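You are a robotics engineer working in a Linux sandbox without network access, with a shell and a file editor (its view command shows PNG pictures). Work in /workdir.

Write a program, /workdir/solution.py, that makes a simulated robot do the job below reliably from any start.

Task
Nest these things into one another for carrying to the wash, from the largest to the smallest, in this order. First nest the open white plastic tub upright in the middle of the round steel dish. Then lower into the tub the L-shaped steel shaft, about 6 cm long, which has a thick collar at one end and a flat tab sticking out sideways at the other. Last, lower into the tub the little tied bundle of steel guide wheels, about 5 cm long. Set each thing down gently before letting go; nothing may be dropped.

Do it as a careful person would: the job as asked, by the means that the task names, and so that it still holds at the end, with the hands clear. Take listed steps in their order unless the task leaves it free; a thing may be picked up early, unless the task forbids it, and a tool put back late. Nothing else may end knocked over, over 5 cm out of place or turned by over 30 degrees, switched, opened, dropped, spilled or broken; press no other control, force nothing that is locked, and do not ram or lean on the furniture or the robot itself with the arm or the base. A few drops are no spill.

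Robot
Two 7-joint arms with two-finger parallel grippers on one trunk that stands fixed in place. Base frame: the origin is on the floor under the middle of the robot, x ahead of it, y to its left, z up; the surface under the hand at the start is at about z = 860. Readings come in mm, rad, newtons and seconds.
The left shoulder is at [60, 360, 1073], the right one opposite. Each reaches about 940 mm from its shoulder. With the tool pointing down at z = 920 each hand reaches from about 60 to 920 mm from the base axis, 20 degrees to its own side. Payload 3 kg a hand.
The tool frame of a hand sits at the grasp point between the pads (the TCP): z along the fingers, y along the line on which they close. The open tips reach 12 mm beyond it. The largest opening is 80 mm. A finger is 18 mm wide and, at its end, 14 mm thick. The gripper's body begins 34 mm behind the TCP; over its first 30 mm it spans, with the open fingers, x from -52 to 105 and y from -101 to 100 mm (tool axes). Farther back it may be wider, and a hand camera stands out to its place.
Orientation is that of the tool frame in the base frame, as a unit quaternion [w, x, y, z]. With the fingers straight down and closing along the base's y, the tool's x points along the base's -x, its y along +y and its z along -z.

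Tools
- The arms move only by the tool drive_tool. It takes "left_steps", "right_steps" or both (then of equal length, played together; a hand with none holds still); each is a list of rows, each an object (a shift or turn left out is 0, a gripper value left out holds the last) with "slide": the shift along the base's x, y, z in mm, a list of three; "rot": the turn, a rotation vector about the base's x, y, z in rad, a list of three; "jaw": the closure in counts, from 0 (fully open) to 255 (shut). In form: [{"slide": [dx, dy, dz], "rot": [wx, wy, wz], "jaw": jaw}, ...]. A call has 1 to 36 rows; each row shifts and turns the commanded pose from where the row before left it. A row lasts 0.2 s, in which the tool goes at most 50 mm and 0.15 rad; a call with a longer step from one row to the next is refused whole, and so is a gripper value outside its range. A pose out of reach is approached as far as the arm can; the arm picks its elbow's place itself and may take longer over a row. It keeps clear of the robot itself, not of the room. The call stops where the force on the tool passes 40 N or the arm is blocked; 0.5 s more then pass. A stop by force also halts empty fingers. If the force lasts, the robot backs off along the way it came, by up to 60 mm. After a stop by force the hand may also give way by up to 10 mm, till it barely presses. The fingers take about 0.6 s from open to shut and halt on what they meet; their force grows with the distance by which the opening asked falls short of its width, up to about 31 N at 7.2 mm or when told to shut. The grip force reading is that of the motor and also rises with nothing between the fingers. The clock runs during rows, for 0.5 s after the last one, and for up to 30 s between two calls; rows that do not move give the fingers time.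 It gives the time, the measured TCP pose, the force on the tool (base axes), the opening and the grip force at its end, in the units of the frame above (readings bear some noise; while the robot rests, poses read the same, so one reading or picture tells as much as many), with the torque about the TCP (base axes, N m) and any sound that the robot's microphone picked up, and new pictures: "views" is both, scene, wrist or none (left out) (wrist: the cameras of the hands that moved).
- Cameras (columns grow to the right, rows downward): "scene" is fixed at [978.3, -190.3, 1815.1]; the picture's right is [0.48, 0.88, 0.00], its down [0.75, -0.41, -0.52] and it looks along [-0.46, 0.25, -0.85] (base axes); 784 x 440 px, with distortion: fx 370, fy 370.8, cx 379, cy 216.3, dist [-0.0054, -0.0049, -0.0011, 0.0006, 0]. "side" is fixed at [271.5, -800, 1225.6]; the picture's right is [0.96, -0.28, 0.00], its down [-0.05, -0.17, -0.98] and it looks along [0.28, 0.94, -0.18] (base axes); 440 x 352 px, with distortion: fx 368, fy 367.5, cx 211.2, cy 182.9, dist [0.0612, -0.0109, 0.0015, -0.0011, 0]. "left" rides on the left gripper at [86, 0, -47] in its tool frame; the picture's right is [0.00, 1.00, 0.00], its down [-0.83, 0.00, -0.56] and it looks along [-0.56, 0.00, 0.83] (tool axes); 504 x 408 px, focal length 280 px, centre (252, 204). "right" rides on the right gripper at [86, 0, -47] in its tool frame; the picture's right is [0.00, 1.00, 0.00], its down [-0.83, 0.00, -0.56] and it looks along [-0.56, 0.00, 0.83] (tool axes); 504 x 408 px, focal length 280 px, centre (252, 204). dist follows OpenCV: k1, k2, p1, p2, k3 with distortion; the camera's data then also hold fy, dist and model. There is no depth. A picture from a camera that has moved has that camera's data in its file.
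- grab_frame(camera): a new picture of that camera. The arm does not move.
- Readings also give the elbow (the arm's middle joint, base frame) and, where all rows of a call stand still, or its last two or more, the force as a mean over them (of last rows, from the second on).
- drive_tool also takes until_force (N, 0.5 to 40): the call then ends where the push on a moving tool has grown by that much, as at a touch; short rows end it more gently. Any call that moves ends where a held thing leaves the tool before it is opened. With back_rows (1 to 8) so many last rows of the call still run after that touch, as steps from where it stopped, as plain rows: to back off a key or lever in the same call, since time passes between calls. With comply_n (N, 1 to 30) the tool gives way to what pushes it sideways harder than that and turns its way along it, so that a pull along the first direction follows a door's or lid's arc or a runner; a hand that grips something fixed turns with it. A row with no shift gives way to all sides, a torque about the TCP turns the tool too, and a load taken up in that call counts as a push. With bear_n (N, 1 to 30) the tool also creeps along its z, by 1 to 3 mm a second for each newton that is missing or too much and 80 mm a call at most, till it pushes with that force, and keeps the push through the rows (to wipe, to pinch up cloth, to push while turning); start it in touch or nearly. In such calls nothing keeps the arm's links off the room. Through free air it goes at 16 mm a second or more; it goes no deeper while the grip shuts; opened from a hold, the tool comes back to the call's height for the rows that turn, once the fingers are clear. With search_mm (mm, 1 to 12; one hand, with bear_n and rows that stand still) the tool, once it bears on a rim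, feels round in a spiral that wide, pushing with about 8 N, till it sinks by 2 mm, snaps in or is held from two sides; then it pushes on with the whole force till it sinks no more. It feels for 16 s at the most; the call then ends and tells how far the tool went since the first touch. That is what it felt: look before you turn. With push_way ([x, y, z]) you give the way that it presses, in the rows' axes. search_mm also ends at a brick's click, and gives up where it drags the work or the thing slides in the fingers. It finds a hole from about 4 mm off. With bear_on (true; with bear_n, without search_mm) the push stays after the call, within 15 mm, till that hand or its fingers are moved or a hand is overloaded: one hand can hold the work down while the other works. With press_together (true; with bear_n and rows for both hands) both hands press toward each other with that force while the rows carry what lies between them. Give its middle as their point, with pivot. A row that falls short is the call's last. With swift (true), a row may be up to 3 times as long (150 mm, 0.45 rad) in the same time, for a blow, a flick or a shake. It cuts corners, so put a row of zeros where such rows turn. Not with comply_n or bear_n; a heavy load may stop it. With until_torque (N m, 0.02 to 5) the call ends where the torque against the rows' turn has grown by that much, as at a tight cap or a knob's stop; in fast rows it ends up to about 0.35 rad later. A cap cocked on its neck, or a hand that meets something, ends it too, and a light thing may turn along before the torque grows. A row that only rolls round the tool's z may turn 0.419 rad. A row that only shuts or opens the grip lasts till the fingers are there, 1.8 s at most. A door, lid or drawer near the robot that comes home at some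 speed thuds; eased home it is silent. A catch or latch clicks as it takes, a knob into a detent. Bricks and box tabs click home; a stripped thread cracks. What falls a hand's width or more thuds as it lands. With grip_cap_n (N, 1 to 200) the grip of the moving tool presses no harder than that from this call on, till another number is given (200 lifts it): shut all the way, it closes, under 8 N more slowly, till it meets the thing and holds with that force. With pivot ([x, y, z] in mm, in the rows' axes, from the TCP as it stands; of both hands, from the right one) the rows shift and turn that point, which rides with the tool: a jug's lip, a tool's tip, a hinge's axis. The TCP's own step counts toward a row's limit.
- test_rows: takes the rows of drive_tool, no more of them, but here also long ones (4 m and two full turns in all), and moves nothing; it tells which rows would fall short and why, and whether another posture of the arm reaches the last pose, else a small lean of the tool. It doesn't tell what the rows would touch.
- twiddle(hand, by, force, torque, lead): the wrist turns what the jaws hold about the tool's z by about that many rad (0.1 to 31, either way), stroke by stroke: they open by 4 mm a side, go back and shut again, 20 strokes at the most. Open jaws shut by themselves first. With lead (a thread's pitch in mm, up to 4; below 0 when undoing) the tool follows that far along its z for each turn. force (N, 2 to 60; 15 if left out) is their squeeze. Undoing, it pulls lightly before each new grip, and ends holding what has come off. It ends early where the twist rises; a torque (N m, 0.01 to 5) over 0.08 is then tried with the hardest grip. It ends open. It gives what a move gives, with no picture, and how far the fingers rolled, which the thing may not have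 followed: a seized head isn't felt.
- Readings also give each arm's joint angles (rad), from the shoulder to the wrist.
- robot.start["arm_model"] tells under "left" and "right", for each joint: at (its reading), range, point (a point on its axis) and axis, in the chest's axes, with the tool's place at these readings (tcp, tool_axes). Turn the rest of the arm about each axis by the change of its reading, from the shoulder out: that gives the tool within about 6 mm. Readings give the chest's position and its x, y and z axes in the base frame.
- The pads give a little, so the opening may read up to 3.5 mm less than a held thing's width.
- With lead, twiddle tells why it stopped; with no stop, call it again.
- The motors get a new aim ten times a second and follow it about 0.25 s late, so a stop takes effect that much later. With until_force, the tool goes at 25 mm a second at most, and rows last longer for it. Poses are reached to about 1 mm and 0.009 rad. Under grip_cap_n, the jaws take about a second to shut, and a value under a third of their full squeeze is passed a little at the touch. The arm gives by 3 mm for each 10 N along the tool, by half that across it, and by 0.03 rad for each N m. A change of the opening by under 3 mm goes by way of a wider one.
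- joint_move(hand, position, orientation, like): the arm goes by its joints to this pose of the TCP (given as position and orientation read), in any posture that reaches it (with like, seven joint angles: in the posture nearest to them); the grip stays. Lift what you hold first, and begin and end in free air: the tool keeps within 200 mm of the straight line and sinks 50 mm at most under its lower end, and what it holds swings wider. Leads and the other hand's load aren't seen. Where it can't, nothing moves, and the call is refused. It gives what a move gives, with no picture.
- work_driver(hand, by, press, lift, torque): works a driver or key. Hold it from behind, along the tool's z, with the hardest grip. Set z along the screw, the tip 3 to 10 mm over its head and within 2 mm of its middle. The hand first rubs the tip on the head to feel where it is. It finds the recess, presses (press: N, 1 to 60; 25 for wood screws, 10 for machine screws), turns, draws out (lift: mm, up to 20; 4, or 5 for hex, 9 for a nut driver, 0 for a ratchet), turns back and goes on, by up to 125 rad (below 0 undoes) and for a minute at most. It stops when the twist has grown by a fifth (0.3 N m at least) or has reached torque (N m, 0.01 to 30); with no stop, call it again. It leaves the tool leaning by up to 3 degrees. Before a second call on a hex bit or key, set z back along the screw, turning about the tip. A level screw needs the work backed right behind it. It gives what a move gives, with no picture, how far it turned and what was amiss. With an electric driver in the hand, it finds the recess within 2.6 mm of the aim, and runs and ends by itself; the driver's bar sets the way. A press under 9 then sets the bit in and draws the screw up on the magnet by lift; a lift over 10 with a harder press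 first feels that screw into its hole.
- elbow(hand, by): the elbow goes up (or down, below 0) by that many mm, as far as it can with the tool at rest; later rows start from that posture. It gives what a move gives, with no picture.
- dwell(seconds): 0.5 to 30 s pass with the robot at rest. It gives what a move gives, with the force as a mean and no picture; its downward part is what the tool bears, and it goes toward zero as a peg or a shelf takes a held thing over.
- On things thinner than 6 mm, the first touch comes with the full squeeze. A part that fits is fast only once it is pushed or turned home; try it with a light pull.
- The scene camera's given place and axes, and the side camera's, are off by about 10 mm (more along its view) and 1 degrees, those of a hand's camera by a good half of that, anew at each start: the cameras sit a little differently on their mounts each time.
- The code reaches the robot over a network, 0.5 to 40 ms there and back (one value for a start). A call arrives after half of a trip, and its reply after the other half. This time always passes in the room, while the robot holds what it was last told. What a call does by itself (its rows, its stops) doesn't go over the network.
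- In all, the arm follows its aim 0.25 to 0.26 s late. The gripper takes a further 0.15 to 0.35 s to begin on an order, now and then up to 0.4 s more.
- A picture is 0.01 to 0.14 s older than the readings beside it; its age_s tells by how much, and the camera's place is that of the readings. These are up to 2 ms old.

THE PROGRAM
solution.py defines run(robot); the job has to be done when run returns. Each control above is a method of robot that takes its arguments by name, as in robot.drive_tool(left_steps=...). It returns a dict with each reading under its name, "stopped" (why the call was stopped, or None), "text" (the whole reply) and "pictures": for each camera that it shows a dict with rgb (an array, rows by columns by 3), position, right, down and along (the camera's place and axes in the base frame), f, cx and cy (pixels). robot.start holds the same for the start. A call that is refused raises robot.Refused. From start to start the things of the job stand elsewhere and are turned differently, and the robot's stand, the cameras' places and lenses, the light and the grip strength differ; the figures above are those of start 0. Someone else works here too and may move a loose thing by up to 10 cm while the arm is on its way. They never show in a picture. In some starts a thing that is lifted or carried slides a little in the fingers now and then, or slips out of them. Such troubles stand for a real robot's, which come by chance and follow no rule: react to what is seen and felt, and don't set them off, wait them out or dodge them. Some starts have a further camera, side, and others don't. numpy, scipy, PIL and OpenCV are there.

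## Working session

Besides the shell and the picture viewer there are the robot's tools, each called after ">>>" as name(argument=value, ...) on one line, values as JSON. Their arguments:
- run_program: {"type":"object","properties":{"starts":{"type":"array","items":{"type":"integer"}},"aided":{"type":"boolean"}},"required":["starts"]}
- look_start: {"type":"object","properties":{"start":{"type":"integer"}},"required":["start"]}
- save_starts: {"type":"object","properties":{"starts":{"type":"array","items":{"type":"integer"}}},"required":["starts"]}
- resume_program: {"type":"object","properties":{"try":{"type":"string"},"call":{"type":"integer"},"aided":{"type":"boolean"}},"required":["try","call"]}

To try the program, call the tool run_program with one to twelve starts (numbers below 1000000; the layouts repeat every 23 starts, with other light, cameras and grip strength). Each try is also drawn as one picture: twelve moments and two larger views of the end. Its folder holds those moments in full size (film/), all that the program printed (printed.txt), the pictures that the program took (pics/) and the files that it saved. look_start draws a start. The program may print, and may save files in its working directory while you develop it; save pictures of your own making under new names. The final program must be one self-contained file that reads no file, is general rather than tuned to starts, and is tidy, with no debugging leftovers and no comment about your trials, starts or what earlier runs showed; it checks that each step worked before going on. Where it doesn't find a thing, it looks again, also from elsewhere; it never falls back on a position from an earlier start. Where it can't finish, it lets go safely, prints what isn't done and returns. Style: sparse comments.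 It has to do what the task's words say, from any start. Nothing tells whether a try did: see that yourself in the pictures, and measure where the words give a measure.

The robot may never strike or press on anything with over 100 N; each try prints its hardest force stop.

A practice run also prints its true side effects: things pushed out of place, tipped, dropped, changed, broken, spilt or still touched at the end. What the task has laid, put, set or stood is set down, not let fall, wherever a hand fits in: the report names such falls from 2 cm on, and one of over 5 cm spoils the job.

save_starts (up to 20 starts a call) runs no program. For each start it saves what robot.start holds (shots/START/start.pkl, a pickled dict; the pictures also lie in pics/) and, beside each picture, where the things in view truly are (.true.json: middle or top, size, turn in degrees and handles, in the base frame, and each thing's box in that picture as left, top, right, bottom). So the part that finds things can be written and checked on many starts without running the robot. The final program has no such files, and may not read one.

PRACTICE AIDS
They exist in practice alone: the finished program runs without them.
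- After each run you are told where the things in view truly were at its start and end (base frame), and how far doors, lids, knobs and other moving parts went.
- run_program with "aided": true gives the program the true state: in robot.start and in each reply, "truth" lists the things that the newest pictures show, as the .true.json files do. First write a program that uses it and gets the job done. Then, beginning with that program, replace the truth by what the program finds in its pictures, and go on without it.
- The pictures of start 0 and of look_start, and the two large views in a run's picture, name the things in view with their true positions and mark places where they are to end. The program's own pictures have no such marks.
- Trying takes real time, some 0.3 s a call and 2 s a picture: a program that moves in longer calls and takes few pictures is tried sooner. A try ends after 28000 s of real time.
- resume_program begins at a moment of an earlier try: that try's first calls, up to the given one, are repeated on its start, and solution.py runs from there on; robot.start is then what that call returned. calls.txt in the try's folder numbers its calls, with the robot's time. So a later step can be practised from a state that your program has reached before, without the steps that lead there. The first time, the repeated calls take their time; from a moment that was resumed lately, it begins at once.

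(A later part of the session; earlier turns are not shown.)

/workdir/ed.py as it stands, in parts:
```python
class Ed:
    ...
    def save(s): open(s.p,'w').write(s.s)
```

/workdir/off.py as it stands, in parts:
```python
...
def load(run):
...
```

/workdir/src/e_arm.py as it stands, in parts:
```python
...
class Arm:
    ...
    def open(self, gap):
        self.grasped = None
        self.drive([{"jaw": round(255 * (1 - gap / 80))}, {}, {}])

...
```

>>> run_program(starts=[424,425,426,427,428,429,430,431,432,433,434], aided=false)

```text
start 424: the program ran to its end; ended at 129 s after 79 calls; force stops 0; side effects: none; picture: runs/021_start424/film.png
truly, at the start (base frame, mm): screw tub middle [511.0, -64.0, 894.0], turned -68.0 degrees; steel parts dish middle [428.0, 220.0, 881.0], turned -71.0 degrees; flag shaft middle [954.0, -174.0, 869.0], turned -9.0 degrees; tied guide wheels middle [885.0, -170.0, 875.0], turned 97.0 degrees; lifting lever middle [679.0, 421.0, 1044.0], turned to 0.0 degrees (shut 0.0, open 30.0); bagged timing belt middle [727.0, -358.0, 865.0], turned 6.0 degrees; bagged timing belt middle [720.0, -230.0, 865.0], turned 16.0 degrees; bagged timing belt middle [759.0, -277.0, 863.0], turned -22.0 degrees; bagged timing belt middle [716.0, -158.0, 867.0], turned -11.0 degrees; bagged timing belt top middle [781.0, -360.0, 863.0], turned to 0.0 degrees (shut 0.0, open 70.0); bagged timing belt top middle [767.0, -216.0, 863.0], turned to 0.0 degrees (shut 0.0, open 70.0); bagged timing belt top middle [803.0, -299.0, 862.0], turned to 0.0 degrees (shut 0.0, open 70.0); bagged timing belt top middle [768.0, -164.0, 866.0], turned to 0.0 degrees (shut 0.0, open 70.0); gauge spindle middle [689.0, 485.0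, 998.0], slid to -0.0 (shut 0.0, open 30.0); bagged timing belt top middle [836.0, -349.0, 862.0], turned to -0.0 degrees (shut 0.0, open 70.0); bagged timing belt top middle [814.0, -204.0, 861.0], turned to -0.0 degrees (shut 0.0, open 70.0)
truly, at the end (base frame, mm): screw tub middle [430.0, 218.0, 908.0], turned -45.0 degrees; steel parts dish middle [428.0, 220.0, 881.0], turned -71.0 degrees; flag shaft middle [440.0, 228.0, 887.0], turned 36.0 degrees; tied guide wheels middle [421.0, 243.0, 893.0], turned 20.0 degrees; lifting lever middle [679.0, 421.0, 1044.0], turned to 0.0 degrees (shut 0.0, open 30.0); gauge zero key middle [679.0, 485.0, 985.0], slid to -0.0 (shut 0.0, open 2.0); gauge spindle middle [689.0, 485.0, 998.0], slid to -0.0 (shut 0.0, open 30.0)
truly, parts that move: lifting lever turns from 0 (shut) to 30 (open) degrees: 0 at the start, 0 to 0 on the way, 0 at the end; bagged timing belt top turns from 0 (shut) to 70 (open) degrees: 0 at the start, 0 to 0 on the way, 0 at the end; bagged timing belt top turns from 0 (shut) to 70 (open) degrees: 0 at the start, 0 to 0 on the way, 0 at the end; bagged timing belt top turns from 0 (shut) to 70 (open) degrees: 0 at the start, 0 to 0 on the way, 0 at the end; bagged timing belt top turns from 0 (shut) to 70 (open) degrees: 0 at the start, 0 to 0 on the way, 0 at the end; gauge spindle slides from 0 (shut) to 30 (open) mm: -0 at the start, -0 to -0 on the way, -0 at the end; bagged timing belt top turns from 0 (shut) to 70 (open) degrees: -0 at the start, -0 to -0 on the way, -0 at the end; bagged timing belt top turns from 0 (shut) to 70 (open) degrees: -0 at the start, -0 to -0 on the way, -0 at the end

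start 425: the program ran to its end; ended at 137 s after 88 calls; force stops 0; side effects: none; picture: runs/021_start425/film.png
truly, at the start (base frame, mm): screw tub middle [333.0, -66.0, 894.0], turned -152.0 degrees; steel parts dish middle [438.0, 234.0, 881.0], turned -58.0 degrees; flag shaft middle [854.0, -174.0, 869.0], turned -9.0 degrees; tied guide wheels middle [785.0, -170.0, 875.0], turned 97.0 degrees; lifting lever middle [579.0, 421.0, 1044.0], turned to 0.0 degrees (shut 0.0, open 30.0); bagged timing belt middle [620.0, -230.0, 865.0], turned 16.0 degrees; bagged timing belt middle [659.0, -277.0, 863.0], turned -22.0 degrees; bagged timing belt middle [627.0, -358.0, 865.0], turned 6.0 degrees; gauge spindle middle [589.0, 485.0, 998.0], slid to -0.0 (shut 0.0, open 30.0); bagged timing belt top middle [667.0, -216.0, 863.0], turned to 0.0 degrees (shut 0.0, open 70.0); bagged timing belt middle [616.0, -158.0, 867.0], turned -11.0 degrees; bagged timing belt top middle [703.0, -299.0, 862.0], turned to 0.0 degrees (shut 0.0, open 70.0); bagged timing belt top middle [681.0, -360.0, 863.0], turned to 0.0 degrees (shut 0.0, open 70.0); bagged timing belt top middle [668.0, -164.0, 866.0], turned to 0.0 degrees (shut 0.0, open 70.0); bagged timing belt top middle [714.0, -204.0, 861.0], turned to -0.0 degrees (shut 0.0, open 70.0); bagged timing belt top middle [719.0, -180.0, 865.0], turned to 0.0 degrees (shut 0.0, open 70.0)
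truly, at the end (base frame, mm): screw tub middle [440.0, 237.0, 908.0], turned -147.0 degrees; steel parts dish middle [438.0, 234.0, 881.0], turned -58.0 degrees; flag shaft middle [449.0, 249.0, 885.0], turned 29.0 degrees; tied guide wheels middle [435.0, 260.0, 894.0], turned 19.0 degrees; lifting lever middle [579.0, 421.0, 1044.0], turned to 0.0 degrees (shut 0.0, open 30.0); gauge spindle middle [589.0, 485.0, 998.0], slid to -0.0 (shut 0.0, open 30.0); height gauge middle [615.0, 485.0, 967.0], turned -90.0 degrees; bagged adjusting bolt middle [673.0, 12.0, 865.0], turned -7.0 degrees; bagged guide strips middle [706.0, 69.0, 864.0], turned 14.0 degrees; long adjusting screw middle [658.0, -56.0, 866.0], turned -33.0 degrees; short adjusting bolt middle [658.0, -64.0, 864.0], turned -25.0 degrees; round spring post middle [678.0, -34.0, 862.0], turned -174.0 degrees; socket screw middle [720.0, 32.0, 862.0], turned 157.0 degrees; bagged adjusting bolt top middle [711.0, 9.0, 863.0], turned to 0.3 degrees (shut 0.0, open 70.0); bagged guide strips top middle [745.0, 81.0, 862.0], turned to 0.0 degrees (shut 0.0, open 70.0); round spring post middle [692.0, -21.0, 862.0], turned 171.0 degrees
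truly, parts that move: lifting lever turns from 0 (shut) to 30 (open) degrees: 0 at the start, 0 to 0 on the way, 0 at the end; gauge spindle slides from 0 (shut) to 30 (open) mm: -0 at the start, -0 to -0 on the way, -0 at the end; bagged timing belt top turns from 0 (shut) to 70 (open) degrees: 0 at the start, 0 to 0 on the way, 0 at the end; bagged timing belt top turns from 0 (shut) to 70 (open) degrees: 0 at the start, 0 to 0 on the way, 0 at the end; bagged timing belt top turns from 0 (shut) to 70 (open) degrees: 0 at the start, 0 to 0 on the way, 0 at the end; bagged timing belt top turns from 0 (shut) to 70 (open) degrees: 0 at the start, 0 to 0 on the way, 0 at the end; bagged timing belt top turns from 0 (shut) to 70 (open) degrees: -0 at the start, -0 to -0 on the way, -0 at the end; bagged timing belt top turns from 0 (shut) to 70 (open) degrees: 0 at the start, 0 to 0 on the way, 0 at the end

start 426: the program ran to its end; ended at 130 s after 80 calls; force stops 0; side effects: none; picture: runs/021_start426/film.png
truly, at the start (base frame, mm): screw tub middle [357.0, -67.0, 894.0], turned -90.0 degrees; steel parts dish middle [437.0, 89.0, 881.0], turned -78.0 degrees; flag shaft middle [904.0, -124.0, 869.0], turned -9.0 degrees; tied guide wheels middle [835.0, -120.0, 875.0], turned 97.0 degrees; lifting lever middle [629.0, 471.0, 1044.0], turned to 0.0 degrees (shut 0.0, open 30.0); bagged timing belt middle [677.0, -308.0, 865.0], turned 6.0 degrees; bagged timing belt middle [670.0, -180.0, 865.0], turned 16.0 degrees; bagged timing belt middle [709.0, -227.0, 863.0], turned -22.0 degrees; bagged timing belt top middle [731.0, -310.0, 863.0], turned to 0.0 degrees (shut 0.0, open 70.0); bagged adjusting bolt middle [723.0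, 62.0, 865.0], turned -7.0 degrees; bagged timing belt middle [666.0, -108.0, 867.0], turned -11.0 degrees; bagged timing belt top middle [717.0, -166.0, 863.0], turned to 0.0 degrees (shut 0.0, open 70.0); bagged guide strips middle [756.0, 119.0, 864.0], turned 14.0 degrees; bagged timing belt top middle [753.0, -249.0, 862.0], turned to 0.0 degrees (shut 0.0, open 70.0); long adjusting screw middle [708.0, -6.0, 866.0], turned -33.0 degrees; short adjusting bolt middle [708.0, -14.0, 864.0], turned -25.0 degrees
truly, at the end (base frame, mm): screw tub middle [435.0, 87.0, 908.0], turned -46.0 degrees; steel parts dish middle [437.0, 89.0, 881.0], turned -78.0 degrees; flag shaft middle [423.0, 81.0, 885.0], turned -155.0 degrees; tied guide wheels middle [433.0, 69.0, 895.0], turned -4.0 degrees; lifting lever middle [629.0, 471.0, 1044.0], turned to 0.0 degrees (shut 0.0, open 30.0); bagged adjusting bolt middle [723.0, 62.0, 865.0], turned -7.0 degrees; long adjusting screw middle [708.0, -6.0, 866.0], turned -33.0 degrees; short adjusting bolt middle [690.0, -40.0, 863.0], turned -112.0 degrees; short adjusting bolt middle [708.0, -14.0, 864.0], turned -25.0 degrees; gauge spindle middle [639.0, 535.0, 998.0], slid to -0.0 (shut 0.0, open 30.0); hex spring post middle [696.0, -46.0, 863.0], turned -109.0 degrees; socket screw middle [702.0, -40.0, 865.0], turned 71.0 degrees; round spring post middle [728.0, 16.0, 862.0], turned -174.0 degrees; bagged timing belt middle [666.0, -108.0, 867.0], turned -11.0 degrees; long adjusting screw middle [728.0, 10.0, 863.0], turned -173.0 degrees; socket screw middle [707.0, -52.0, 862.0], turned 83.0 degrees
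truly, parts that move: lifting lever turns from 0 (shut) to 30 (open) degrees: 0 at the start, 0 to 0 on the way, 0 at the end; bagged timing belt top turns from 0 (shut) to 70 (open) degrees: 0 at the start, 0 to 0 on the way, 0 at the end; bagged timing belt top turns from 0 (shut) to 70 (open) degrees: 0 at the start, 0 to 0 on the way, 0 at the end; bagged timing belt top turns from 0 (shut) to 70 (open) degrees: 0 at the start, 0 to 0 on the way, 0 at the end; bagged timing belt top turns from 0 (shut) to 70 (open) degrees: 0 at the start, 0 to 0 on the way, 0 at the end; bagged timing belt top turns from 0 (shut) to 70 (open) degrees: -0 at the start, -0 to -0 on the way, -0 at the end; bagged timing belt top turns from 0 (shut) to 70 (open) degrees: -0 at the start, -0 to -0 on the way, -0 at the end; bagged timing belt top turns from 0 (shut) to 70 (open) degrees: -0 at the start, -0 to -0 on the way, -0 at the end

start 427: the program ran to its end; ended at 135 s after 83 calls; force stops 0; side effects: none; picture: runs/021_start427/film.png
truly, at the start (base frame, mm): screw tub middle [436.0, 114.0, 894.0], turned 149.0 degrees; steel parts dish middle [299.0, 301.0, 881.0], turned -53.0 degrees; flag shaft middle [854.0, -124.0, 869.0], turned -9.0 degrees; tied guide wheels middle [785.0, -120.0, 875.0], turned 97.0 degrees; lifting lever middle [579.0, 471.0, 1044.0], turned to 0.0 degrees (shut 0.0, open 30.0); gauge spindle middle [589.0, 535.0, 998.0], slid to -0.0 (shut 0.0, open 30.0); bagged timing belt middle [616.0, -108.0, 867.0], turned -11.0 degrees; bagged adjusting bolt middle [673.0, 62.0, 865.0], turned -7.0 degrees; bagged timing belt middle [620.0, -180.0, 865.0], turned 16.0 degrees; bagged timing belt top middle [668.0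, -115.0, 866.0], turned to 0.0 degrees (shut 0.0, open 70.0); bagged guide strips middle [706.0, 119.0, 864.0], turned 14.0 degrees; socket screw middle [652.0, -41.0, 865.0], turned 71.0 degrees; hex spring post middle [646.0, -47.0, 863.0], turned -109.0 degrees; short adjusting bolt middle [640.0, -40.0, 863.0], turned -112.0 degrees; socket screw middle [657.0, -53.0, 862.0], turned 83.0 degrees; bagged timing belt top middle [667.0, -166.0, 863.0], turned to 0.0 degrees (shut 0.0, open 70.0)
truly, at the end (base frame, mm): screw tub middle [299.0, 302.0, 908.0], turned 161.0 degrees; steel parts dish middle [299.0, 301.0, 881.0], turned -53.0 degrees; flag shaft middle [300.0, 316.0, 885.0], turned 43.0 degrees; tied guide wheels middle [290.0, 326.0, 895.0], turned 25.0 degrees; lifting lever middle [579.0, 471.0, 1044.0], turned to 0.0 degrees (shut 0.0, open 30.0); gauge spindle middle [589.0, 535.0, 998.0], slid to -0.0 (shut 0.0, open 30.0)
truly, parts that move: lifting lever turns from 0 (shut) to 30 (open) degrees: 0 at the start, 0 to 0 on the way, 0 at the end; gauge spindle slides from 0 (shut) to 30 (open) mm: -0 at the start, -0 to -0 on the way, -0 at the end; bagged timing belt top turns from 0 (shut) to 70 (open) degrees: 0 at the start, 0 to 0 on the way, 0 at the end; bagged timing belt top turns from 0 (shut) to 70 (open) degrees: 0 at the start, 0 to 0 on the way, 0 at the end; gauge zero key slides from 0 (shut) to 2 (open) mm: -0 at the start, -0 to -0 on the way, -0 at the end; bagged timing belt top turns from 0 (shut) to 70 (open) degrees: 0 at the start, 0 to 0 on the way, 0 at the end; stop unit plunger slides from 0 (shut) to 5 (open) mm: -0 at the start, -0 to -0 on the way, -0 at the end; bagged timing belt top turns from 0 (shut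) to 70 (open) degrees: -0 at the start, -0 to -0 on the way, -0 at the end

start 428: the program ran to its end; ended at 128 s after 83 calls; force stops 0; side effects: none; picture: runs/021_start428/film.png
truly, at the start (base frame, mm): screw tub middle [462.0, -146.0, 894.0], turned 142.0 degrees; steel parts dish middle [469.0, 79.0, 881.0], turned 93.0 degrees; flag shaft middle [854.0, -174.0, 869.0], turned -9.0 degrees; tied guide wheels middle [785.0, -170.0, 875.0], turned 97.0 degrees; bagged timing belt middle [627.0, -358.0, 865.0], turned 6.0 degrees; bagged timing belt top middle [681.0, -360.0, 863.0], turned to 0.0 degrees (shut 0.0, open 70.0); bagged timing belt middle [659.0, -277.0, 863.0], turned -22.0 degrees; bagged timing belt middle [620.0, -230.0, 865.0], turned 16.0 degrees; bagged timing belt top middle [703.0, -299.0, 862.0], turned to 0.0 degrees (shut 0.0, open 70.0); bagged timing belt top middle [736.0, -349.0, 862.0], turned to -0.0 degrees (shut 0.0, open 70.0); bagged timing belt top middle [667.0, -216.0, 863.0], turned to 0.0 degrees (shut 0.0, open 70.0); bagged timing belt top middle [752.0, -311.0, 861.0], turned to -0.0 degrees (shut 0.0, open 70.0); bagged timing belt middle [616.0, -158.0, 867.0], turned -11.0 degrees; bagged timing belt top middle [714.0, -204.0, 861.0], turned to -0.0 degrees (shut 0.0, open 70.0); bagged timing belt top middle [668.0, -164.0, 866.0], turned to 0.0 degrees (shut 0.0, open 70.0); small harness plug middle [806.0, -319.0, 870.0], turned -170.0 degrees
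truly, at the end (base frame, mm): screw tub middle [469.0, 77.0, 908.0], turned 169.0 degrees; steel parts dish middle [469.0, 79.0, 881.0], turned 93.0 degrees; flag shaft middle [477.0, 90.0, 887.0], turned 21.0 degrees; tied guide wheels middle [475.0, 59.0, 893.0], turned 20.0 degrees; bagged adjusting bolt middle [673.0, 12.0, 865.0], turned -7.0 degrees; long adjusting screw middle [658.0, -56.0, 866.0], turned -33.0 degrees; lifting lever middle [579.0, 421.0, 1044.0], turned to 0.0 degrees (shut 0.0, open 30.0); short adjusting bolt middle [658.0, -64.0, 864.0], turned -25.0 degrees; bagged guide strips middle [706.0, 69.0, 864.0], turned 14.0 degrees; short adjusting bolt middle [640.0, -90.0, 863.0], turned -112.0 degrees; round spring post middle [678.0, -34.0, 862.0], turned -174.0 degrees; round spring post middle [692.0, -21.0, 862.0], turned 171.0 degrees; long adjusting screw middle [678.0, -40.0, 863.0], turned -173.0 degrees; hex spring post middle [646.0, -96.0, 863.0], turned -109.0 degrees; socket screw middle [652.0, -90.0, 865.0], turned 71.0 degrees; bagged adjusting bolt top middle [711.0, 9.0, 863.0], turned to 0.3 degrees (shut 0.0, open 70.0)
truly, parts that move: bagged timing belt top turns from 0 (shut) to 70 (open) degrees: 0 at the start, 0 to 0 on the way, 0 at the end; bagged timing belt top turns from 0 (shut) to 70 (open) degrees: 0 at the start, 0 to 0 on the way, 0 at the end; bagged timing belt top turns from 0 (shut) to 70 (open) degrees: -0 at the start, -0 to -0 on the way, -0 at the end; bagged timing belt top turns from 0 (shut) to 70 (open) degrees: 0 at the start, 0 to 0 on the way, 0 at the end; bagged timing belt top turns from 0 (shut) to 70 (open) degrees: -0 at the start, -0 to -0 on the way, -0 at the end; bagged timing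 belt top turns from 0 (shut) to 70 (open) degrees: -0 at the start, -0 to -0 on the way, -0 at the end; bagged timing belt top turns from 0 (shut) to 70 (open) degrees: 0 at the start, 0 to 0 on the way, 0 at the end; lifting lever turns from 0 (shut) to 30 (open) degrees: 0 at the start, 0 to 0 on the way, 0 at the end

start 429: the program ran to its end; ended at 138 s after 84 calls; force stops 0; side effects: none; picture: runs/021_start429/film.png
truly, at the start (base frame, mm): screw tub middle [383.0, -84.0, 894.0], turned 18.0 degrees; steel parts dish middle [368.0, 253.0, 881.0], turned -18.0 degrees; flag shaft middle [904.0, -124.0, 869.0], turned -9.0 degrees; tied guide wheels middle [835.0, -120.0, 875.0], turned 97.0 degrees; lifting lever middle [629.0, 471.0, 1044.0], turned to 0.0 degrees (shut 0.0, open 30.0); gauge spindle middle [639.0, 535.0, 998.0], slid to -0.0 (shut 0.0, open 30.0); gauge zero key middle [630.0, 535.0, 985.0], slid to -0.0 (shut 0.0, open 2.0); bagged timing belt middle [677.0, -309.0, 865.0], turned 6.0 degrees; bagged timing belt middle [670.0, -180.0, 865.0], turned 16.0 degrees; bagged guide strips middle [756.0, 119.0, 864.0], turned 14.0 degrees; bagged adjusting bolt middle [723.0, 62.0, 865.0], turned -7.0 degrees; bagged timing belt middle [709.0, -227.0, 863.0], turned -22.0 degrees; bagged timing belt middle [666.0, -108.0, 867.0], turned -11.0 degrees
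truly, at the end (base frame, mm): screw tub middle [370.0, 255.0, 908.0], turned 67.0 degrees; steel parts dish middle [368.0, 253.0, 881.0], turned -18.0 degrees; flag shaft middle [373.0, 268.0, 885.0], turned 33.0 degrees; tied guide wheels middle [364.0, 282.0, 895.0], turned 17.0 degrees; lifting lever middle [629.0, 471.0, 1044.0], turned to 0.0 degrees (shut 0.0, open 30.0); gauge spindle middle [639.0, 535.0, 998.0], slid to -0.0 (shut 0.0, open 30.0); gauge zero key middle [630.0, 535.0, 985.0], slid to -0.0 (shut 0.0, open 2.0)
truly, parts that move: lifting lever turns from 0 (shut) to 30 (open) degrees: 0 at the start, 0 to 0 on the way, 0 at the end; gauge spindle slides from 0 (shut) to 30 (open) mm: -0 at the start, -0 to -0 on the way, -0 at the end; gauge zero key slides from 0 (shut) to 2 (open) mm: -0 at the start, -0 to -0 on the way, -0 at the end; bagged timing belt top turns from 0 (shut) to 70 (open) degrees: 0 at the start, 0 to 0 on the way, 0 at the end; bagged timing belt top turns from 0 (shut) to 70 (open) degrees: 0 at the start, 0 to 0 on the way, 0 at the end; bagged timing belt top turns from 0 (shut) to 70 (open) degrees: 0 at the start, 0 to 0 on the way, 0 at the end; bagged timing belt top turns from 0 (shut) to 70 (open) degrees: 0 at the start, 0 to 0 on the way, 0 at the end; bagged timing belt top turns from 0 (shut) to 70 (open) degrees: -0 at the start, -0 to -0 on the way, -0 at the end

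start 430: the program ran to its end; ended at 137 s after 91 calls; force stops 0; side effects: none; picture: runs/021_start430/film.png
truly, at the start (base frame, mm): screw tub middle [356.0, -34.0, 894.0], turned -170.0 degrees; steel parts dish middle [354.0, 161.0, 881.0], turned 102.0 degrees; flag shaft middle [854.0, -74.0, 869.0], turned -9.0 degrees; tied guide wheels middle [785.0, -70.0, 875.0], turned 97.0 degrees; bagged adjusting bolt middle [673.0, 112.0, 865.0], turned -7.0 degrees; bagged guide strips middle [706.0, 169.0, 864.0], turned 14.0 degrees; socket screw middle [720.0, 132.0, 862.0], turned 157.0 degrees; bagged adjusting bolt top middle [711.0, 109.0, 863.0], turned to 0.3 degrees (shut 0.0, open 70.0); bagged timing belt middle [627.0, -258.0, 865.0], turned 6.0 degrees; round spring post middle [692.0, 79.0, 862.0], turned 171.0 degrees; bagged guide strips top middle [745.0, 181.0, 862.0], turned to 0.0 degrees (shut 0.0, open 70.0); round spring post middle [678.0, 66.0, 862.0], turned -174.0 degrees; socket screw middle [734.0, 109.0, 864.0], turned -16.0 degrees; long adjusting screw middle [658.0, 44.0, 866.0], turned -33.0 degrees; socket screw middle [739.0, 120.0, 862.0], turned -95.0 degrees; hex spring post middle [700.0, 72.0, 863.0], turned -9.0 degrees
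truly, at the end (base frame, mm): screw tub middle [356.0, 161.0, 908.0], turned -145.0 degrees; steel parts dish middle [354.0, 161.0, 881.0], turned 102.0 degrees; flag shaft middle [362.0, 175.0, 885.0], turned 34.0 degrees; tied guide wheels middle [352.0, 184.0, 895.0], turned 15.0 degrees; lifting lever middle [579.0, 521.0, 1044.0], turned to 0.0 degrees (shut 0.0, open 30.0); gauge spindle middle [589.0, 585.0, 998.0], slid to -0.0 (shut 0.0, open 30.0); long adjusting screw middle [658.0, 44.0, 866.0], turned -33.0 degrees; bagged adjusting bolt middle [673.0, 112.0, 865.0], turned -7.0 degrees; short adjusting bolt middle [640.0, 10.0, 863.0], turned -112.0 degrees; short adjusting bolt middle [658.0, 36.0, 864.0], turned -25.0 degrees; hex spring post middle [646.0, 4.0, 863.0], turned -109.0 degrees; socket screw middle [655.0, 22.0, 862.0], turned 113.0 degrees; socket screw middle [652.0, 10.0, 865.0], turned 71.0 degrees; bagged timing belt middle [616.0, -58.0, 867.0], turned -11.0 degrees; round spring post middle [678.0, 66.0, 862.0], turned -174.0 degrees; long adjusting screw middle [678.0, 60.0, 863.0], turned -173.0 degrees
truly, parts that move: bagged adjusting bolt top turns from 0 (shut) to 70 (open) degrees: 0.3 at the start, 0.3 to 0.3 on the way, 0.3 at the end; bagged guide strips top turns from 0 (shut) to 70 (open) degrees: 0 at the start, 0 to 0 on the way, 0 at the end; bagged timing belt top turns from 0 (shut) to 70 (open) degrees: 0 at the start, 0 to 0 on the way, 0 at the end; bagged timing belt top turns from 0 (shut) to 70 (open) degrees: -0 at the start, -0 to -0 on the way, -0 at the end; bagged timing belt top turns from 0 (shut) to 70 (open) degrees: 0 at the start, 0 to 0 on the way, 0 at the end; bagged timing belt top turns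 from 0 (shut) to 70 (open) degrees: -0 at the start, -0 to -0 on the way, -0 at the end; lifting lever turns from 0 (shut) to 30 (open) degrees: 0 at the start, 0 to 0 on the way, 0 at the end; bagged timing belt top turns from 0 (shut) to 70 (open) degrees: 0 at the start, 0 to 0 on the way, 0 at the end
Trouble: the fingers missed the tub's wall

start 431: the program ran to its end; ended at 140 s after 82 calls; force stops 0; side effects: none; picture: runs/021_start431/film.png
truly, at the start (base frame, mm): screw tub middle [325.0, -115.0, 894.0], turned -113.0 degrees; steel parts dish middle [322.0, 244.0, 881.0], turned -59.0 degrees; flag shaft middle [854.0, -174.0, 869.0], turned -9.0 degrees; tied guide wheels middle [785.0, -170.0, 875.0], turned 97.0 degrees; lifting lever middle [579.0, 421.0, 1044.0], turned to 0.0 degrees (shut 0.0, open 30.0); bagged guide strips middle [706.0, 69.0, 864.0], turned 14.0 degrees; bagged pink foam middle [778.0, 153.0, 871.0], turned -92.0 degrees; bagged guide strips top middle [745.0, 81.0, 862.0], turned to 0.0 degrees (shut 0.0, open 70.0); bagged adjusting bolt middle [673.0, 12.0, 865.0], turned -7.0 degrees; bagged pink foam top middle [777.0, 109.0, 864.0], turned to 0.0 degrees (shut 0.0, open 70.0); socket screw middle [720.0, 31.0, 862.0], turned 157.0 degrees; bagged timing belt middle [620.0, -230.0, 865.0], turned 16.0 degrees; bagged timing belt middle [627.0, -359.0, 865.0], turned 6.0 degrees; bagged adjusting bolt top middle [711.0, 9.0, 863.0], turned to 0.3 degrees (shut 0.0, open 70.0); socket screw middle [739.0, 20.0, 862.0], turned -95.0 degrees; bagged timing belt middle [659.0, -277.0, 863.0], turned -22.0 degrees
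truly, at the end (base frame, mm): screw tub middle [321.0, 242.0, 908.0], turned -164.0 degrees; steel parts dish middle [322.0, 244.0, 881.0], turned -59.0 degrees; flag shaft middle [322.0, 254.0, 885.0], turned 41.0 degrees; tied guide wheels middle [315.0, 264.0, 896.0], turned 22.0 degrees; lifting lever middle [579.0, 421.0, 1044.0], turned to 0.0 degrees (shut 0.0, open 30.0); gauge spindle middle [589.0, 485.0, 998.0], slid to -0.0 (shut 0.0, open 30.0)
truly, parts that move: lifting lever turns from 0 (shut) to 30 (open) degrees: 0 at the start, 0 to 0 on the way, 0 at the end; bagged guide strips top turns from 0 (shut) to 70 (open) degrees: 0 at the start, 0 to 0 on the way, 0 at the end; bagged pink foam top turns from 0 (shut) to 70 (open) degrees: 0 at the start, 0 to 0 on the way, 0 at the end; bagged adjusting bolt top turns from 0 (shut) to 70 (open) degrees: 0.3 at the start, 0.3 to 0.3 on the way, 0.3 at the end; bagged timing belt top turns from 0 (shut) to 70 (open) degrees: 0 at the start, 0 to 0 on the way, 0 at the end; bagged timing belt top turns from 0 (shut) to 70 (open) degrees: 0 at the start, 0 to 0 on the way, 0 at the end; bagged timing belt top turns from 0 (shut) to 70 (open) degrees: 0 at the start, 0 to 0 on the way, 0 at the end; gauge spindle slides from 0 (shut) to 30 (open) mm: -0 at the start, -0 to -0 on the way, -0 at the end

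start 432: the program ran to its end; ended at 135 s after 82 calls; force stops 0; side effects: none; picture: runs/021_start432/film.png
truly, at the start (base frame, mm): screw tub middle [456.0, 20.0, 894.0], turned -157.0 degrees; steel parts dish middle [387.0, 389.0, 881.0], turned 140.0 degrees; flag shaft middle [854.0, -74.0, 869.0], turned -9.0 degrees; tied guide wheels middle [758.0, -89.0, 875.0], turned 96.0 degrees; lifting lever middle [579.0, 521.0, 1044.0], turned to 0.0 degrees (shut 0.0, open 30.0); bagged timing belt middle [627.0, -259.0, 865.0], turned 6.0 degrees; bagged timing belt top middle [681.0, -260.0, 863.0], turned to 0.0 degrees (shut 0.0, open 70.0); bagged timing belt middle [659.0, -177.0, 863.0], turned -22.0 degrees; bagged timing belt middle [620.0, -130.0, 865.0], turned 16.0 degrees; bagged timing belt top middle [703.0, -199.0, 862.0], turned to 0.0 degrees (shut 0.0, open 70.0); bagged timing belt top middle [736.0, -249.0, 862.0], turned to -0.0 degrees (shut 0.0, open 70.0); bagged timing belt top middle [667.0, -116.0, 863.0], turned to 0.0 degrees (shut 0.0, open 70.0); bagged timing belt top middle [751.0, -211.0, 861.0], turned to -0.0 degrees (shut 0.0, open 70.0); bagged timing belt middle [616.0, -58.0, 867.0], turned -11.0 degrees; bagged timing belt top middle [714.0, -104.0, 861.0], turned to -0.0 degrees (shut 0.0, open 70.0); bagged timing belt top middle [668.0, -64.0, 866.0], turned to 0.5 degrees (shut 0.0, open 70.0)
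truly, at the end (base frame, mm): screw tub middle [385.0, 386.0, 908.0], turned -135.0 degrees; steel parts dish middle [387.0, 389.0, 881.0], turned 140.0 degrees; flag shaft middle [390.0, 378.0, 885.0], turned -109.0 degrees; tied guide wheels middle [405.0, 375.0, 895.0], turned 47.0 degrees; lifting lever middle [579.0, 521.0, 1044.0], turned to 0.0 degrees (shut 0.0, open 30.0); gauge spindle middle [589.0, 585.0, 998.0], slid to -0.0 (shut 0.0, open 30.0); height gauge middle [615.0, 585.0, 967.0], turned -90.0 degrees; bagged adjusting bolt middle [673.0, 112.0, 865.0], turned -7.0 degrees; bagged guide strips middle [706.0, 169.0, 864.0], turned 14.0 degrees
truly, parts that move: lifting lever turns from 0 (shut) to 30 (open) degrees: 0 at the start, 0 to 0 on the way, 0 at the end; bagged timing belt top turns from 0 (shut) to 70 (open) degrees: 0 at the start, 0 to 0 on the way, 0 at the end; bagged timing belt top turns from 0 (shut) to 70 (open) degrees: 0 at the start, 0 to 0 on the way, 0 at the end; bagged timing belt top turns from 0 (shut) to 70 (open) degrees: -0 at the start, -0 to -0 on the way, -0 at the end; bagged timing belt top turns from 0 (shut) to 70 (open) degrees: 0 at the start, 0 to 0 on the way, 0 at the end; bagged timing belt top turns from 0 (shut) to 70 (open) degrees: -0 at the start, -0 to -0 on the way, -0 at the end; bagged timing belt top turns from 0 (shut) to 70 (open) degrees: -0 at the start, -0 to -0 on the way, -0 at the end; bagged timing belt top turns from 0 (shut) to 70 (open) degrees: 0.5 at the start, 0.5 to 0.5 on the way, 0.5 at the end

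start 433: the program ran to its end; ended at 127 s after 78 calls; force stops 0; side effects: none; picture: runs/021_start433/film.png
truly, at the start (base frame, mm): screw tub middle [553.0, -76.0, 894.0], turned -93.0 degrees; steel parts dish middle [466.0, 191.0, 881.0], turned 85.0 degrees; flag shaft middle [954.0, -124.0, 869.0], turned -9.0 degrees; tied guide wheels middle [885.0, -120.0, 875.0], turned 97.0 degrees; lifting lever middle [679.0, 471.0, 1044.0], turned to 0.0 degrees (shut 0.0, open 30.0); gauge spindle middle [689.0, 535.0, 998.0], slid to -0.0 (shut 0.0, open 30.0); bagged guide strips middle [806.0, 119.0, 864.0], turned 14.0 degrees; bagged adjusting bolt middle [773.0, 62.0, 865.0], turned -7.0 degrees; bagged timing belt middle [727.0, -308.0, 865.0], turned 6.0 degrees; bagged guide strips top middle [845.0, 131.0, 862.0], turned to 0.0 degrees (shut 0.0, open 70.0); bagged timing belt middle [720.0, -180.0, 865.0], turned 16.0 degrees; bagged pink foam middle [878.0, 203.0, 871.0], turned -92.0 degrees; long adjusting screw middle [758.0, -6.0, 866.0], turned -33.0 degrees; round spring post middle [792.0, 29.0, 862.0], turned 171.0 degrees; round spring post middle [778.0, 16.0, 862.0], turned -174.0 degrees; bagged pink foam top middle [877.0, 159.0, 864.0], turned to 0.0 degrees (shut 0.0, open 70.0)
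truly, at the end (base frame, mm): screw tub middle [467.0, 190.0, 908.0], turned -71.0 degrees; steel parts dish middle [466.0, 191.0, 881.0], turned 85.0 degrees; flag shaft middle [477.0, 193.0, 892.0], turned 13.0 degrees; tied guide wheels middle [461.0, 215.0, 893.0], turned 15.0 degrees; lifting lever middle [679.0, 471.0, 1044.0], turned to 0.0 degrees (shut 0.0, open 30.0); bagged adjusting bolt middle [773.0, 62.0, 865.0], turned -7.0 degrees; long adjusting screw middle [758.0, -6.0, 866.0], turned -33.0 degrees; gauge spindle middle [689.0, 535.0, 998.0], slid to -0.0 (shut 0.0, open 30.0); short adjusting bolt middle [758.0, -14.0, 864.0], turned -25.0 degrees; short adjusting bolt middle [740.0, -40.0, 863.0], turned -112.0 degrees
truly, parts that move: lifting lever turns from 0 (shut) to 30 (open) degrees: 0 at the start, 0 to 0 on the way, 0 at the end; gauge spindle slides from 0 (shut) to 30 (open) mm: -0 at the start, -0 to -0 on the way, -0 at the end; bagged guide strips top turns from 0 (shut) to 70 (open) degrees: 0 at the start, 0 to 0 on the way, 0 at the end; bagged pink foam top turns from 0 (shut) to 70 (open) degrees: 0 at the start, 0 to 0 on the way, 0 at the end; bagged timing belt top turns from 0 (shut) to 70 (open) degrees: 0 at the start, 0 to 0 on the way, 0 at the end; bagged timing belt top turns from 0 (shut) to 70 (open) degrees: 0 at the start, 0 to 0 on the way, 0 at the end; bagged timing belt top turns from 0 (shut) to 70 (open) degrees: 0 at the start, 0 to 0 on the way, 0 at the end; gauge zero key slides from 0 (shut) to 2 (open) mm: -0 at the start, -0 to -0 on the way, -0 at the end

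start 434: the program ran to its end; ended at 125 s after 79 calls; force stops 0; side effects: none; picture: runs/021_start434/film.png
truly, at the start (base frame, mm): screw tub middle [424.0, -53.0, 894.0], turned -30.0 degrees; steel parts dish middle [442.0, 182.0, 881.0], turned 92.0 degrees; flag shaft middle [904.0, -124.0, 869.0], turned -9.0 degrees; tied guide wheels middle [835.0, -120.0, 875.0], turned 97.0 degrees; lifting lever middle [629.0, 471.0, 1044.0], turned to 0.0 degrees (shut 0.0, open 30.0); gauge spindle middle [639.0, 535.0, 998.0], slid to -0.0 (shut 0.0, open 30.0); bagged timing belt middle [670.0, -180.0, 865.0], turned 16.0 degrees; bagged timing belt middle [666.0, -108.0, 867.0], turned -11.0 degrees; bagged timing belt middle [677.0, -308.0, 865.0], turned 6.0 degrees; bagged timing belt middle [709.0, -227.0, 863.0], turned -22.0 degrees; bagged guide strips middle [756.0, 119.0, 864.0], turned 14.0 degrees; bagged timing belt top middle [717.0, -166.0, 863.0], turned to 0.0 degrees (shut 0.0, open 70.0); height gauge middle [665.0, 535.0, 967.0], turned -90.0 degrees; bagged adjusting bolt middle [723.0, 62.0, 865.0], turned -7.0 degrees; bagged timing belt top middle [718.0, -114.0, 866.0], turned to 0.0 degrees (shut 0.0, open 70.0); bagged pink foam middle [828.0, 203.0, 871.0], turned -92.0 degrees
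truly, at the end (base frame, mm): screw tub middle [443.0, 182.0, 908.0], turned -16.0 degrees; steel parts dish middle [442.0, 182.0, 881.0], turned 92.0 degrees; flag shaft middle [447.0, 195.0, 885.0], turned 27.0 degrees; tied guide wheels middle [444.0, 210.0, 895.0], turned 10.0 degrees; lifting lever middle [629.0, 471.0, 1044.0], turned to 0.0 degrees (shut 0.0, open 30.0); gauge spindle middle [639.0, 535.0, 998.0], slid to -0.0 (shut 0.0, open 30.0); bagged adjusting bolt middle [723.0, 62.0, 865.0], turned -7.0 degrees; long adjusting screw middle [708.0, -6.0, 866.0], turned -33.0 degrees; short adjusting bolt middle [708.0, -14.0, 864.0], turned -25.0 degrees; short adjusting bolt middle [690.0, -40.0, 863.0], turned -112.0 degrees; bagged guide strips middle [756.0, 119.0, 864.0], turned 14.0 degrees; round spring post middle [728.0, 16.0, 862.0], turned -174.0 degrees; socket screw middle [705.0, -28.0, 862.0], turned 113.0 degrees; hex spring post middle [696.0, -46.0, 863.0], turned -109.0 degrees; socket screw middle [702.0, -40.0, 865.0], turned 71.0 degrees; long adjusting screw middle [728.0, 10.0, 863.0], turned -173.0 degrees
truly, parts that move: lifting lever turns from 0 (shut) to 30 (open) degrees: 0 at the start, 0 to 0 on the way, 0 at the end; gauge spindle slides from 0 (shut) to 30 (open) mm: -0 at the start, -0 to -0 on the way, -0 at the end; bagged timing belt top turns from 0 (shut) to 70 (open) degrees: 0 at the start, 0 to 0 on the way, 0 at the end; bagged timing belt top turns from 0 (shut) to 70 (open) degrees: 0 at the start, 0 to 0 on the way, 0 at the end; bagged timing belt top turns from 0 (shut) to 70 (open) degrees: 0 at the start, 0 to 0 on the way, 0 at the end; gauge zero key slides from 0 (shut) to 2 (open) mm: -0 at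 the start, -0 to -0 on the way, -0 at the end; bagged timing belt top turns from 0 (shut) to 70 (open) degrees: 0 at the start, 0 to 0 on the way, 0 at the end; bagged timing belt top turns from 0 (shut) to 70 (open) degrees: 0 at the start, 0 to 0 on the way, 0 at the end
```

```bash
cd /workdir && for d in runs/020_* runs/021_*; do if [ -s $d/printed.txt ]; then echo "== $d"; cat $d/printed.txt; fi; done; echo done; cmp solution.py runs/021_start434/solution.py && echo same
```

```text
== runs/021_start430
Trouble: the fingers missed the tub's wall
done
same
```

```bash
cd /workdir && ls runs/021_start430/pics/*right.png runs/021_start433/pics/*right.png | xargs -n1 basename | tr '\n' ' '; sed -n 12,36p runs/021_start430/calls.txt | tr '\n' ';'; python3 - <<'E'
from PIL import Image, ImageDraw
import glob,json
a=sorted(glob.glob('runs/021_start430/pics/*_right.png'))[7:11]
b=sorted(glob.glob('runs/021_start433/pics/*_right.png')); b=[b[-5],b[-2],b[-1]]
fs=a+b
out=Image.new('RGB',(378*4,306*2))
for i,f in enumerate(fs):
    im=Image.open(f).convert('RGB').resize((378,306)); ImageDraw.Draw(im).text((4,4),f[14:17]+' '+f.split('/')[-1][:3],fill='red'); out.paste(im,((i%4)*378,(i//4)*306))
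    print(f.split('/')[-1], json.load(open(f[:-3]+'json')).get('position'))
out.save('v/a.png')
E
```

```text
000_right.png 005_right.png 007_right.png 010_right.png 012_right.png 015_right.png 018_right.png 020_right.png 022_right.png 032_right.png 035_right.png 037_right.png 046_right.png 054_right.png 057_right.png 059_right.png 072_right.png 086_right.png 088_right.png 100_right.png 112_right.png 000_right.png 005_right.png 007_right.png 010_right.png 012_right.png 015_right.png 018_right.png 020_right.png 023_right.png 031_right.png 040_right.png 043_right.png 046_right.png 057_right.png 070_right.png 072_right.png 085_right.png 098_right.png 12 18.0 s grab_frame;13 26.1 s drive_tool;14 26.1 s grab_frame;15 28.8 s drive_tool;16 28.8 s grab_frame;17 30.1 s drive_tool;18 30.1 s grab_frame;19 31.8 s drive_tool;20 33.9 s drive_tool;21 35.0 s drive_tool;22 35.7 s drive_tool;23 37.2 s drive_tool;24 38.7 s drive_tool;25 40.8 s drive_tool;26 40.8 s grab_frame;27 43.6 s drive_tool;28 43.6 s grab_frame;29 45.7 s drive_tool;30 45.7 s grab_frame;31 47.3 s drive_tool;32 49.4 s drive_tool;33 50.7 s drive_tool;34 51.4 s drive_tool;35 52.7 s drive_tool;36 55.1 s drive_tool;020_right.png [382.5, -129.6, 1046.6]
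022_right.png [381.6, -130.2, 1011.1]
032_right.png [354.4, 161.3, 1191.6]
035_right.png [382.5, -130.7, 1051.2]
057_right.png [546.8, 218.5, 1049.7]
085_right.png [484.4, 125.1, 1041.7]
098_right.png [467.7, 189.9, 1122.1]
```

View /workdir/v/a.png

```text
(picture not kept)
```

View /workdir/runs/021_start430/film.png

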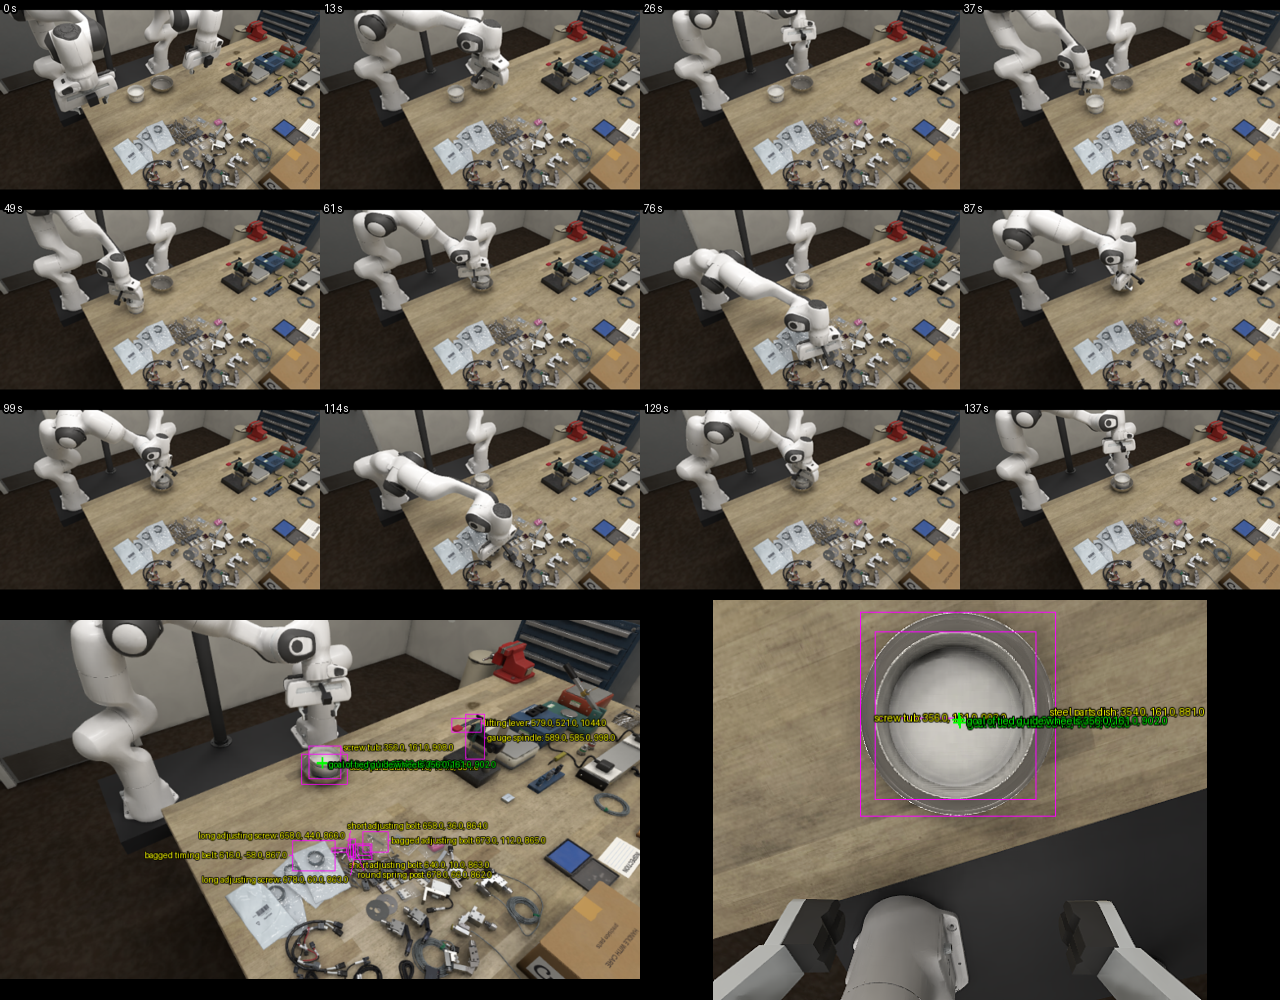

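```bash
cd /workdir && cmp solution.py runs/020_start412/solution.py && cmp solution.py runs/021_start434/solution.py && echo "identical to the tried file" && python3 -m py_compile solution.py && grep -nE "note\(|Spy|truth|pickle|\.json|imwrite|(^|[^._a-z])open\(['\"]" solution.py; grep -n "^import\|^from\|^def run\|print(" solution.py; wc -l solution.py
```

```text
identical to the tried file
2:from itertools import combinations, product
3:from types import SimpleNamespace
5:import cv2
6:import numpy as np
7:from scipy.optimize import least_squares, minimize
8:from scipy.spatial.transform import Rotation
1020:            print(f"The {name} fell into the tub.")
1046:                print("Trouble:", trouble)
1071:def run(robot):
1077:        print(f"Not done: {', '.join(left) or 'centring the tub'} ({trouble})")
1081:            print("The hand is not clear:", trouble)
1081 solution.py
```

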